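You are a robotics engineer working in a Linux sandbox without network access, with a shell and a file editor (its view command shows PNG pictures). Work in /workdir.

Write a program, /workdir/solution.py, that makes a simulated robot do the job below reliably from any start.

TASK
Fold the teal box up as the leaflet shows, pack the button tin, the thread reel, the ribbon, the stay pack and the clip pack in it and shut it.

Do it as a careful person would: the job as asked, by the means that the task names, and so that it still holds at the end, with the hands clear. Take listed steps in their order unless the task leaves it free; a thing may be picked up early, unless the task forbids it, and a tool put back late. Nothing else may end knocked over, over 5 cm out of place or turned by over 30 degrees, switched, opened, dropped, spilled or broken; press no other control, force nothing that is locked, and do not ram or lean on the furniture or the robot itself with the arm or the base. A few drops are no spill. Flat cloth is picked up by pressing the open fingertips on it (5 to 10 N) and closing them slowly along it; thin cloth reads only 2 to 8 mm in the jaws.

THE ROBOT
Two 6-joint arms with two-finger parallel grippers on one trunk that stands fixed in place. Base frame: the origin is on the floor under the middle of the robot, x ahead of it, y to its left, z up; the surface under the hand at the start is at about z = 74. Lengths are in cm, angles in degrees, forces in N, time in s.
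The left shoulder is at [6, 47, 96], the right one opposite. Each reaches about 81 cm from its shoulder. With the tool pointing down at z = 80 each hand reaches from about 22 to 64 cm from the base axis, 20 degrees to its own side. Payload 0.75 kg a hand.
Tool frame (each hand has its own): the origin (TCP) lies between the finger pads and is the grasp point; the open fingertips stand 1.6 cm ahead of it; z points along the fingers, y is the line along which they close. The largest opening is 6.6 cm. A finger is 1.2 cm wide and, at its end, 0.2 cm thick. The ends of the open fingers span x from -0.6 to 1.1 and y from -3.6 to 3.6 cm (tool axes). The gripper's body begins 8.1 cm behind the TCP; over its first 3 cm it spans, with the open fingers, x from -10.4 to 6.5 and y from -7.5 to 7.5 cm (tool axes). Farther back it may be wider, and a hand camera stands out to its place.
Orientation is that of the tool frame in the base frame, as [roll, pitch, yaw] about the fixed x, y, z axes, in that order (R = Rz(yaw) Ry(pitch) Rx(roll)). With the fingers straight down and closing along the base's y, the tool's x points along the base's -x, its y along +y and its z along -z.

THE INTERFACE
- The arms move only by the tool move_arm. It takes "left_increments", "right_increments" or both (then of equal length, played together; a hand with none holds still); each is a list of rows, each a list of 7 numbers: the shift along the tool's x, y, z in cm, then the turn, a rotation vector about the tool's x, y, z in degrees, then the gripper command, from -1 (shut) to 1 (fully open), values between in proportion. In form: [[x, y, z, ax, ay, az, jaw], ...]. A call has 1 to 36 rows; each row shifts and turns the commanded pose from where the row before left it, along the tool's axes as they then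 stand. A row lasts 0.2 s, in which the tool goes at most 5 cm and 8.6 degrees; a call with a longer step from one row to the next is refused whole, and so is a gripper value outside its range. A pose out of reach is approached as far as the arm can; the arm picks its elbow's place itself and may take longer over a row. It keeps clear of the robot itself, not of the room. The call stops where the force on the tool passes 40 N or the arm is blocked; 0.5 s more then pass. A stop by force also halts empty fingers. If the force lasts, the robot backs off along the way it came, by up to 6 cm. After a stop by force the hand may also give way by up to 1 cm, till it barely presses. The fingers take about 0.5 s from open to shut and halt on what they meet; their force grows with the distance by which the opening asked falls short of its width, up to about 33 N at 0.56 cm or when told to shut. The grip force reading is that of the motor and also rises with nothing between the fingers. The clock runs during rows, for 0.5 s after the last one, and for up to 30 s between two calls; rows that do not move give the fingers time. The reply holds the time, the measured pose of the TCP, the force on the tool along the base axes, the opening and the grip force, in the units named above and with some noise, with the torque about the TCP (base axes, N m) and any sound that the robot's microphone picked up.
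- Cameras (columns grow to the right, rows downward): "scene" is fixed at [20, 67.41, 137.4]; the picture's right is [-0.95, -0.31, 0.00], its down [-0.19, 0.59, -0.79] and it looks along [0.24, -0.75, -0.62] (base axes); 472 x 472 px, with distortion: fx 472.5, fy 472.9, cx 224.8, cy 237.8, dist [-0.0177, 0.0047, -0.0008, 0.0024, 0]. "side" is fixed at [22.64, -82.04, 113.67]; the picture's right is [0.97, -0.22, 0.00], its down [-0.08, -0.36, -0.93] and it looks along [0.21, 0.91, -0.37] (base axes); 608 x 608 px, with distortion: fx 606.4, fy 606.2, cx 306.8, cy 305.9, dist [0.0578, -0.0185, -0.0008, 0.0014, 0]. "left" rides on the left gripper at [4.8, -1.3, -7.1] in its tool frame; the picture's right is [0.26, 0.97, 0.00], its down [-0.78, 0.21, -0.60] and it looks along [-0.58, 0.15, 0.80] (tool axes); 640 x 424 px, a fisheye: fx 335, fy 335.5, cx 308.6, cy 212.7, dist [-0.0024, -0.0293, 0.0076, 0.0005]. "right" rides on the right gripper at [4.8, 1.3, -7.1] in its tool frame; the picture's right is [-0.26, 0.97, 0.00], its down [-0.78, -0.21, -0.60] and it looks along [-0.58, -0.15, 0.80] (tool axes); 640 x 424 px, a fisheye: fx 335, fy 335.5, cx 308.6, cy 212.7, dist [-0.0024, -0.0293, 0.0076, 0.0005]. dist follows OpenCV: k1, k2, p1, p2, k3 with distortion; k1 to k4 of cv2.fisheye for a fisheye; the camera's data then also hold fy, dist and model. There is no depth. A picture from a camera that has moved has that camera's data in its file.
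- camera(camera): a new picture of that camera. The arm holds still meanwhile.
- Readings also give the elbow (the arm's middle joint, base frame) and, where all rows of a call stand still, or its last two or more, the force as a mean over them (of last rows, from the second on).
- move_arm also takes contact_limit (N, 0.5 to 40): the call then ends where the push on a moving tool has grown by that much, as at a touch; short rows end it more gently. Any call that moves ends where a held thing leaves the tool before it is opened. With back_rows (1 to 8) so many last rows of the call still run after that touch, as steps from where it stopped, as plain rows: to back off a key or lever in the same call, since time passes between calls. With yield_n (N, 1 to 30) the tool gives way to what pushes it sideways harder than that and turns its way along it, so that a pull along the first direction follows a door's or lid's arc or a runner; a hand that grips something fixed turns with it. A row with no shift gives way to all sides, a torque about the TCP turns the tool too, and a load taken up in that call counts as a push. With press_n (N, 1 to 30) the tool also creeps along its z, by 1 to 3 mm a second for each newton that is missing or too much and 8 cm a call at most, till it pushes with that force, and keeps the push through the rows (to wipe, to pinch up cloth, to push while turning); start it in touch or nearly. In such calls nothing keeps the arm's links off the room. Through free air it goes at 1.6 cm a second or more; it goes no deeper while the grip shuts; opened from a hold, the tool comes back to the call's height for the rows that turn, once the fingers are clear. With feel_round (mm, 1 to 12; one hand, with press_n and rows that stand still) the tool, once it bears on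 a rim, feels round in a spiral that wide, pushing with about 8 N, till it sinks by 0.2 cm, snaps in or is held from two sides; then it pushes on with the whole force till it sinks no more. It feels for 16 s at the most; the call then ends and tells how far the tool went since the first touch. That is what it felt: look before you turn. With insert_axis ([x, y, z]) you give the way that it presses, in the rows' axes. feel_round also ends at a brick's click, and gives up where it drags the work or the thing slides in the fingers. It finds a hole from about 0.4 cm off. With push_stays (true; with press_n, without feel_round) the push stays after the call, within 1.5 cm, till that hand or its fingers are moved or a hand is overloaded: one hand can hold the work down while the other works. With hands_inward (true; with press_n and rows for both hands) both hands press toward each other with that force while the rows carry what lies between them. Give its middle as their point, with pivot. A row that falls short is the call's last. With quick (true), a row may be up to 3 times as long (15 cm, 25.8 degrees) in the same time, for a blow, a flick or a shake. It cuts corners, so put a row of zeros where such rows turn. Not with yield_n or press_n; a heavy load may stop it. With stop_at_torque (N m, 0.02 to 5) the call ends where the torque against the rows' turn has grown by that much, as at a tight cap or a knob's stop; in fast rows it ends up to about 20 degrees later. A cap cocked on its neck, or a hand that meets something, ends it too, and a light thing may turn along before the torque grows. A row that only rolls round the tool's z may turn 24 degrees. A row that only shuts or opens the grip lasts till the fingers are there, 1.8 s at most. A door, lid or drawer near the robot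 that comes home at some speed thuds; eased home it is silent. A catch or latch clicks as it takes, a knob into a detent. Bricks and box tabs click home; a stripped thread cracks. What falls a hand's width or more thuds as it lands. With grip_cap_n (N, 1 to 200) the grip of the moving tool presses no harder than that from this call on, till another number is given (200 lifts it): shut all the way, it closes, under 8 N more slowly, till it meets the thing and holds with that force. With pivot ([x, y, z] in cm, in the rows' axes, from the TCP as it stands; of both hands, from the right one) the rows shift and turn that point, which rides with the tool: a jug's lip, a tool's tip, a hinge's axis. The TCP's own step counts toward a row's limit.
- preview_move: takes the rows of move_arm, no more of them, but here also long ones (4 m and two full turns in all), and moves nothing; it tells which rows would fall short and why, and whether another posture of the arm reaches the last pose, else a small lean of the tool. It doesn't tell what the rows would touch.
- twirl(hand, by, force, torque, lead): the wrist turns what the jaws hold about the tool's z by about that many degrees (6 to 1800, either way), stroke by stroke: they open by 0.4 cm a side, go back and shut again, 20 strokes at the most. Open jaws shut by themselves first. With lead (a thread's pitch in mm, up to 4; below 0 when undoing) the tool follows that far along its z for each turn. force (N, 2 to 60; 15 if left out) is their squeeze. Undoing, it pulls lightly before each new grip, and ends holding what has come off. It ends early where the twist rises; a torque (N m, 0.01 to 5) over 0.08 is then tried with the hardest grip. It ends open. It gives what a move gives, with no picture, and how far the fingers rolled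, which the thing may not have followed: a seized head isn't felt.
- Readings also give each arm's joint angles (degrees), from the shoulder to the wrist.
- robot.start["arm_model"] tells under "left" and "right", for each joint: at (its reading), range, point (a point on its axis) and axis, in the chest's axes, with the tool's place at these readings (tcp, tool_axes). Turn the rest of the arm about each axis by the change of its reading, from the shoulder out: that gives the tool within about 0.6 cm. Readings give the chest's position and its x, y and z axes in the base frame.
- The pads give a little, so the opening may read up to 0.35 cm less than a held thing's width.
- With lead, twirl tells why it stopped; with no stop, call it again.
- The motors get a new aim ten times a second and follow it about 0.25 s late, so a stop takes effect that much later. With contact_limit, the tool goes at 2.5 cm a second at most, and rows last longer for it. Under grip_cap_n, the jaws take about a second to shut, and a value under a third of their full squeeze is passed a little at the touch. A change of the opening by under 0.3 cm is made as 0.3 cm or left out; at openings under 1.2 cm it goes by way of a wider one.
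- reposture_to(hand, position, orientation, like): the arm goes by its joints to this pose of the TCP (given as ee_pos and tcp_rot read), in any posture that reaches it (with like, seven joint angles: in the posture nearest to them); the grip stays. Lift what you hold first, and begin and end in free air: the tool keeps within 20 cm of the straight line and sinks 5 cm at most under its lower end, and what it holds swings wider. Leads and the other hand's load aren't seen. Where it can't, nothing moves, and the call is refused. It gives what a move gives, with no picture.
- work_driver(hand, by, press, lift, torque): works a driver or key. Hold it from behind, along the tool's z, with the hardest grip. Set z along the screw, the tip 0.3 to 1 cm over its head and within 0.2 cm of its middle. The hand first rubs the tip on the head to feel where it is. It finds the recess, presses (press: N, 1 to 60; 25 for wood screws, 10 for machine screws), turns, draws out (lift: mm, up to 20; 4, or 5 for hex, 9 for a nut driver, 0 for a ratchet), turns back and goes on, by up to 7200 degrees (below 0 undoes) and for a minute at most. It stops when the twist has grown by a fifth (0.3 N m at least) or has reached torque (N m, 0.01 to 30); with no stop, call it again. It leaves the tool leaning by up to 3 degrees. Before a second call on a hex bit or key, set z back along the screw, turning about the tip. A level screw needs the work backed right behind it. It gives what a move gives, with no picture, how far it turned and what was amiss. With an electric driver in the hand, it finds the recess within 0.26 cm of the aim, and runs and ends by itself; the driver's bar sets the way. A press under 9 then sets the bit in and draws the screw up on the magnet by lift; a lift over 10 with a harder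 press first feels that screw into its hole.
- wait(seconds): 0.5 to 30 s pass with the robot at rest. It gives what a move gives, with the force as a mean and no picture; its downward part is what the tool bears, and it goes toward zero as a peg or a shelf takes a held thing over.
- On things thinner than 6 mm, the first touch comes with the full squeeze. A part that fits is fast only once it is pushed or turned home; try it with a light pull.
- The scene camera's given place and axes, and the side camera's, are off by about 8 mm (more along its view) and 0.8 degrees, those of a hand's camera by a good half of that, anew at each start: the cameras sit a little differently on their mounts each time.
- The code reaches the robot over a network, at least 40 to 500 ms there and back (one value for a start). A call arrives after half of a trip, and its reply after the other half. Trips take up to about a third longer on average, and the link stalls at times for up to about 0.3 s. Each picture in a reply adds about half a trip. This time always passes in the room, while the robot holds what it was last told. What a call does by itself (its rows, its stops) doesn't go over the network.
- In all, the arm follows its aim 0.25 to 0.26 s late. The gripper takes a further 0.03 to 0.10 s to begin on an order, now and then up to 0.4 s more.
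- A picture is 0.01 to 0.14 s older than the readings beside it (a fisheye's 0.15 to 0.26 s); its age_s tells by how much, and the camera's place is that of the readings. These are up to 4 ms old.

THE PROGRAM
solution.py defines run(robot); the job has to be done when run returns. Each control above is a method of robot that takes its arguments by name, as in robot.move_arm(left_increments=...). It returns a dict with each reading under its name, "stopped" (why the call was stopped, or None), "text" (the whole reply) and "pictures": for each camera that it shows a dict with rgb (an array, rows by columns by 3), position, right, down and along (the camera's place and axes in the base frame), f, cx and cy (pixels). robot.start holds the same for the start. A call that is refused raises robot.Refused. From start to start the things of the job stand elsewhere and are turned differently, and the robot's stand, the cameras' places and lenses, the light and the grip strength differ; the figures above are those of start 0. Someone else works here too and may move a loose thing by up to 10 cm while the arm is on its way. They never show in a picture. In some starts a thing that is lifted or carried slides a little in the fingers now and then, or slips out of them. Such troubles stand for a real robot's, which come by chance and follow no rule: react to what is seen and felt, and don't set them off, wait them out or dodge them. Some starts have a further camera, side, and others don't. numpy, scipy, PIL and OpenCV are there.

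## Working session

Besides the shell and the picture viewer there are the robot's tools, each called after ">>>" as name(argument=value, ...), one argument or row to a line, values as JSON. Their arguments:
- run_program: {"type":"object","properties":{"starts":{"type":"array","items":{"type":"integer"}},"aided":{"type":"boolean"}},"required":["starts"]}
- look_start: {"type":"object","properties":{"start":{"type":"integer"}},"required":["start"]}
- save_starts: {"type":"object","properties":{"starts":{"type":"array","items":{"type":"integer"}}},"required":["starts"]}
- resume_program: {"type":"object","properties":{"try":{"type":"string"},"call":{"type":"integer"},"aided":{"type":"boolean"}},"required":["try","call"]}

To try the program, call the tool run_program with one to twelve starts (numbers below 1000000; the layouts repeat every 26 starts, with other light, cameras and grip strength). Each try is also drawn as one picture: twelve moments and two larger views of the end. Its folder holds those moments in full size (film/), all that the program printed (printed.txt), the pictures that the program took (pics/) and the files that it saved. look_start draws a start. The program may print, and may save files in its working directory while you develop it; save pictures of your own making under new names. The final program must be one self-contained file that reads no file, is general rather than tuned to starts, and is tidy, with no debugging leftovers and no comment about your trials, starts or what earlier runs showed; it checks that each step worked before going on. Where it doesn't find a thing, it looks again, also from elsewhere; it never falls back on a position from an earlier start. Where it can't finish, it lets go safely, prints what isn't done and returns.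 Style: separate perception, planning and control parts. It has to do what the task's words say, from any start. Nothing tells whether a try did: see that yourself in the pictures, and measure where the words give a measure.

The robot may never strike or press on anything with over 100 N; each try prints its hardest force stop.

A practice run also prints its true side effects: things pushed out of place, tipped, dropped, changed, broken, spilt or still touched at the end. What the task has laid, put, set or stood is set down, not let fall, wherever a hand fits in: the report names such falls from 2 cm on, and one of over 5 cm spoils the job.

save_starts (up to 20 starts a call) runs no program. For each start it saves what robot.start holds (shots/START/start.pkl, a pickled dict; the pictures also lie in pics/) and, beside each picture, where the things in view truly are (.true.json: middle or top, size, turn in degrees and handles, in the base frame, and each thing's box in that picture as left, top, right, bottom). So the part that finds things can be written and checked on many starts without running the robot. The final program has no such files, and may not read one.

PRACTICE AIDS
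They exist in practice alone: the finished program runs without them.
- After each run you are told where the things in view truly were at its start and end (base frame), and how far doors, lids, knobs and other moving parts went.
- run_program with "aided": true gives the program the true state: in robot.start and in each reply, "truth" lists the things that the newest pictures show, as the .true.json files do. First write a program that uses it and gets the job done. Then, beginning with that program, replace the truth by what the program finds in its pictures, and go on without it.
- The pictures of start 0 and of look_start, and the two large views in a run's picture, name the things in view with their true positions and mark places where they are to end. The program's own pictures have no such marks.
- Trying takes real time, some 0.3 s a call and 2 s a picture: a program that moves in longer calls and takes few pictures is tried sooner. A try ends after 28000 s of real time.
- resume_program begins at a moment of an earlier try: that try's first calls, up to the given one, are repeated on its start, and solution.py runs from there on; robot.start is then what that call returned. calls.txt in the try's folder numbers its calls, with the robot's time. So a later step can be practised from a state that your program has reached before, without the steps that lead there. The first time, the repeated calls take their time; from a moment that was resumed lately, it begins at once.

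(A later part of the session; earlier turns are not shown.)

View /workdir/v/ends081.png

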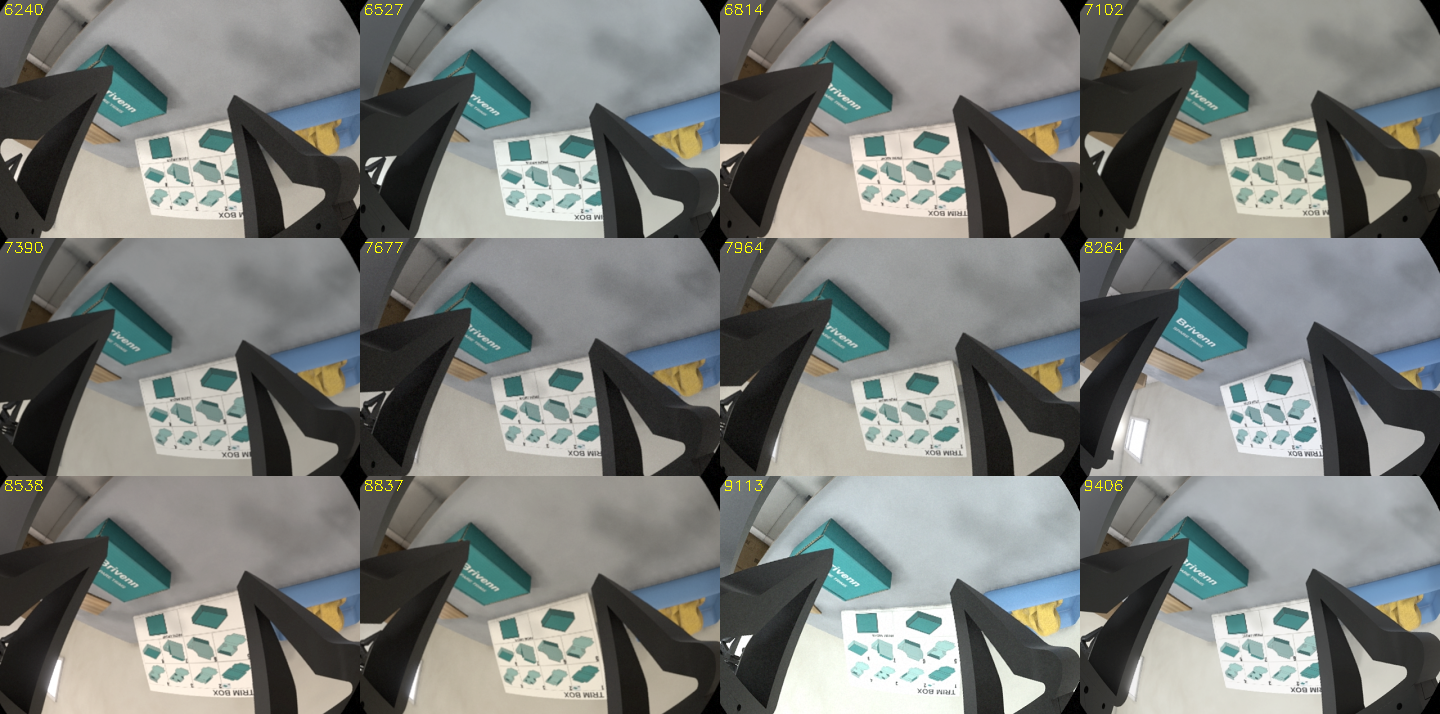

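View /workdir/v/film081.png

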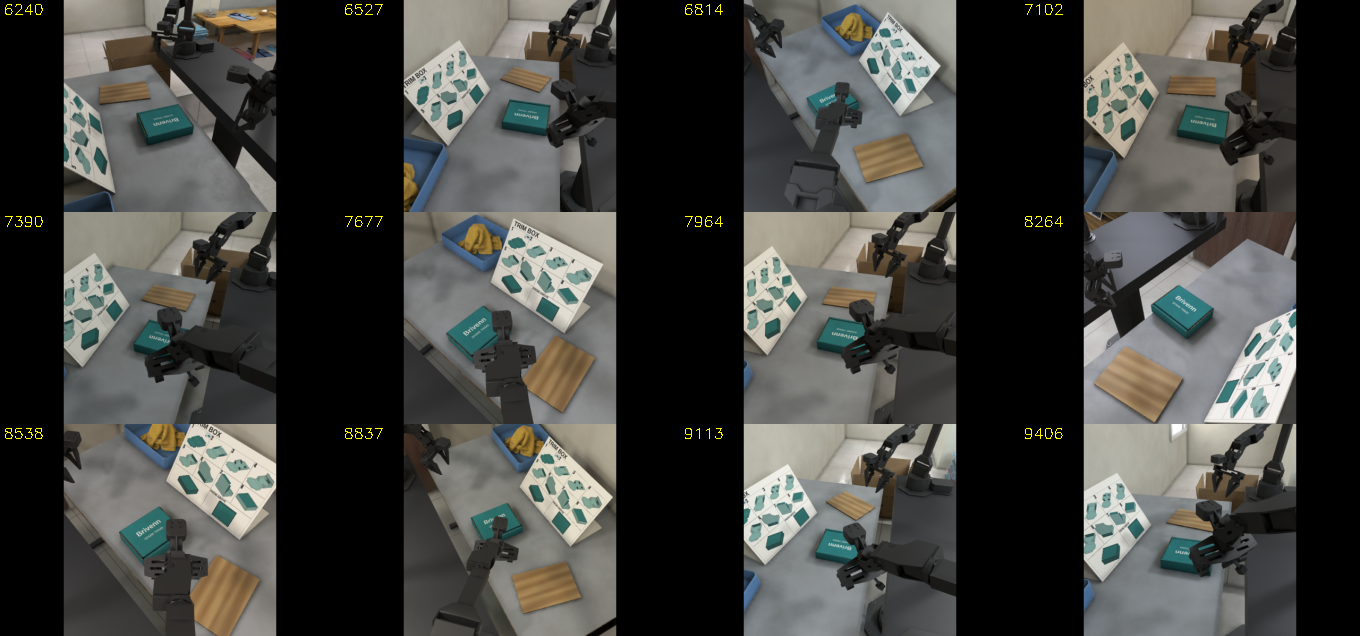

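View /workdir/v/stay081.png

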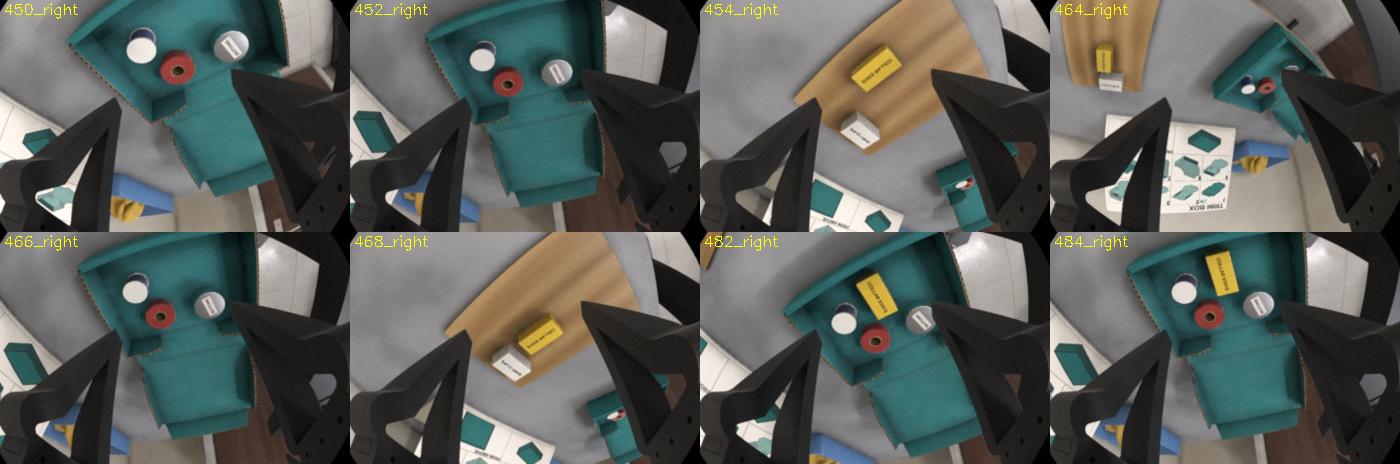

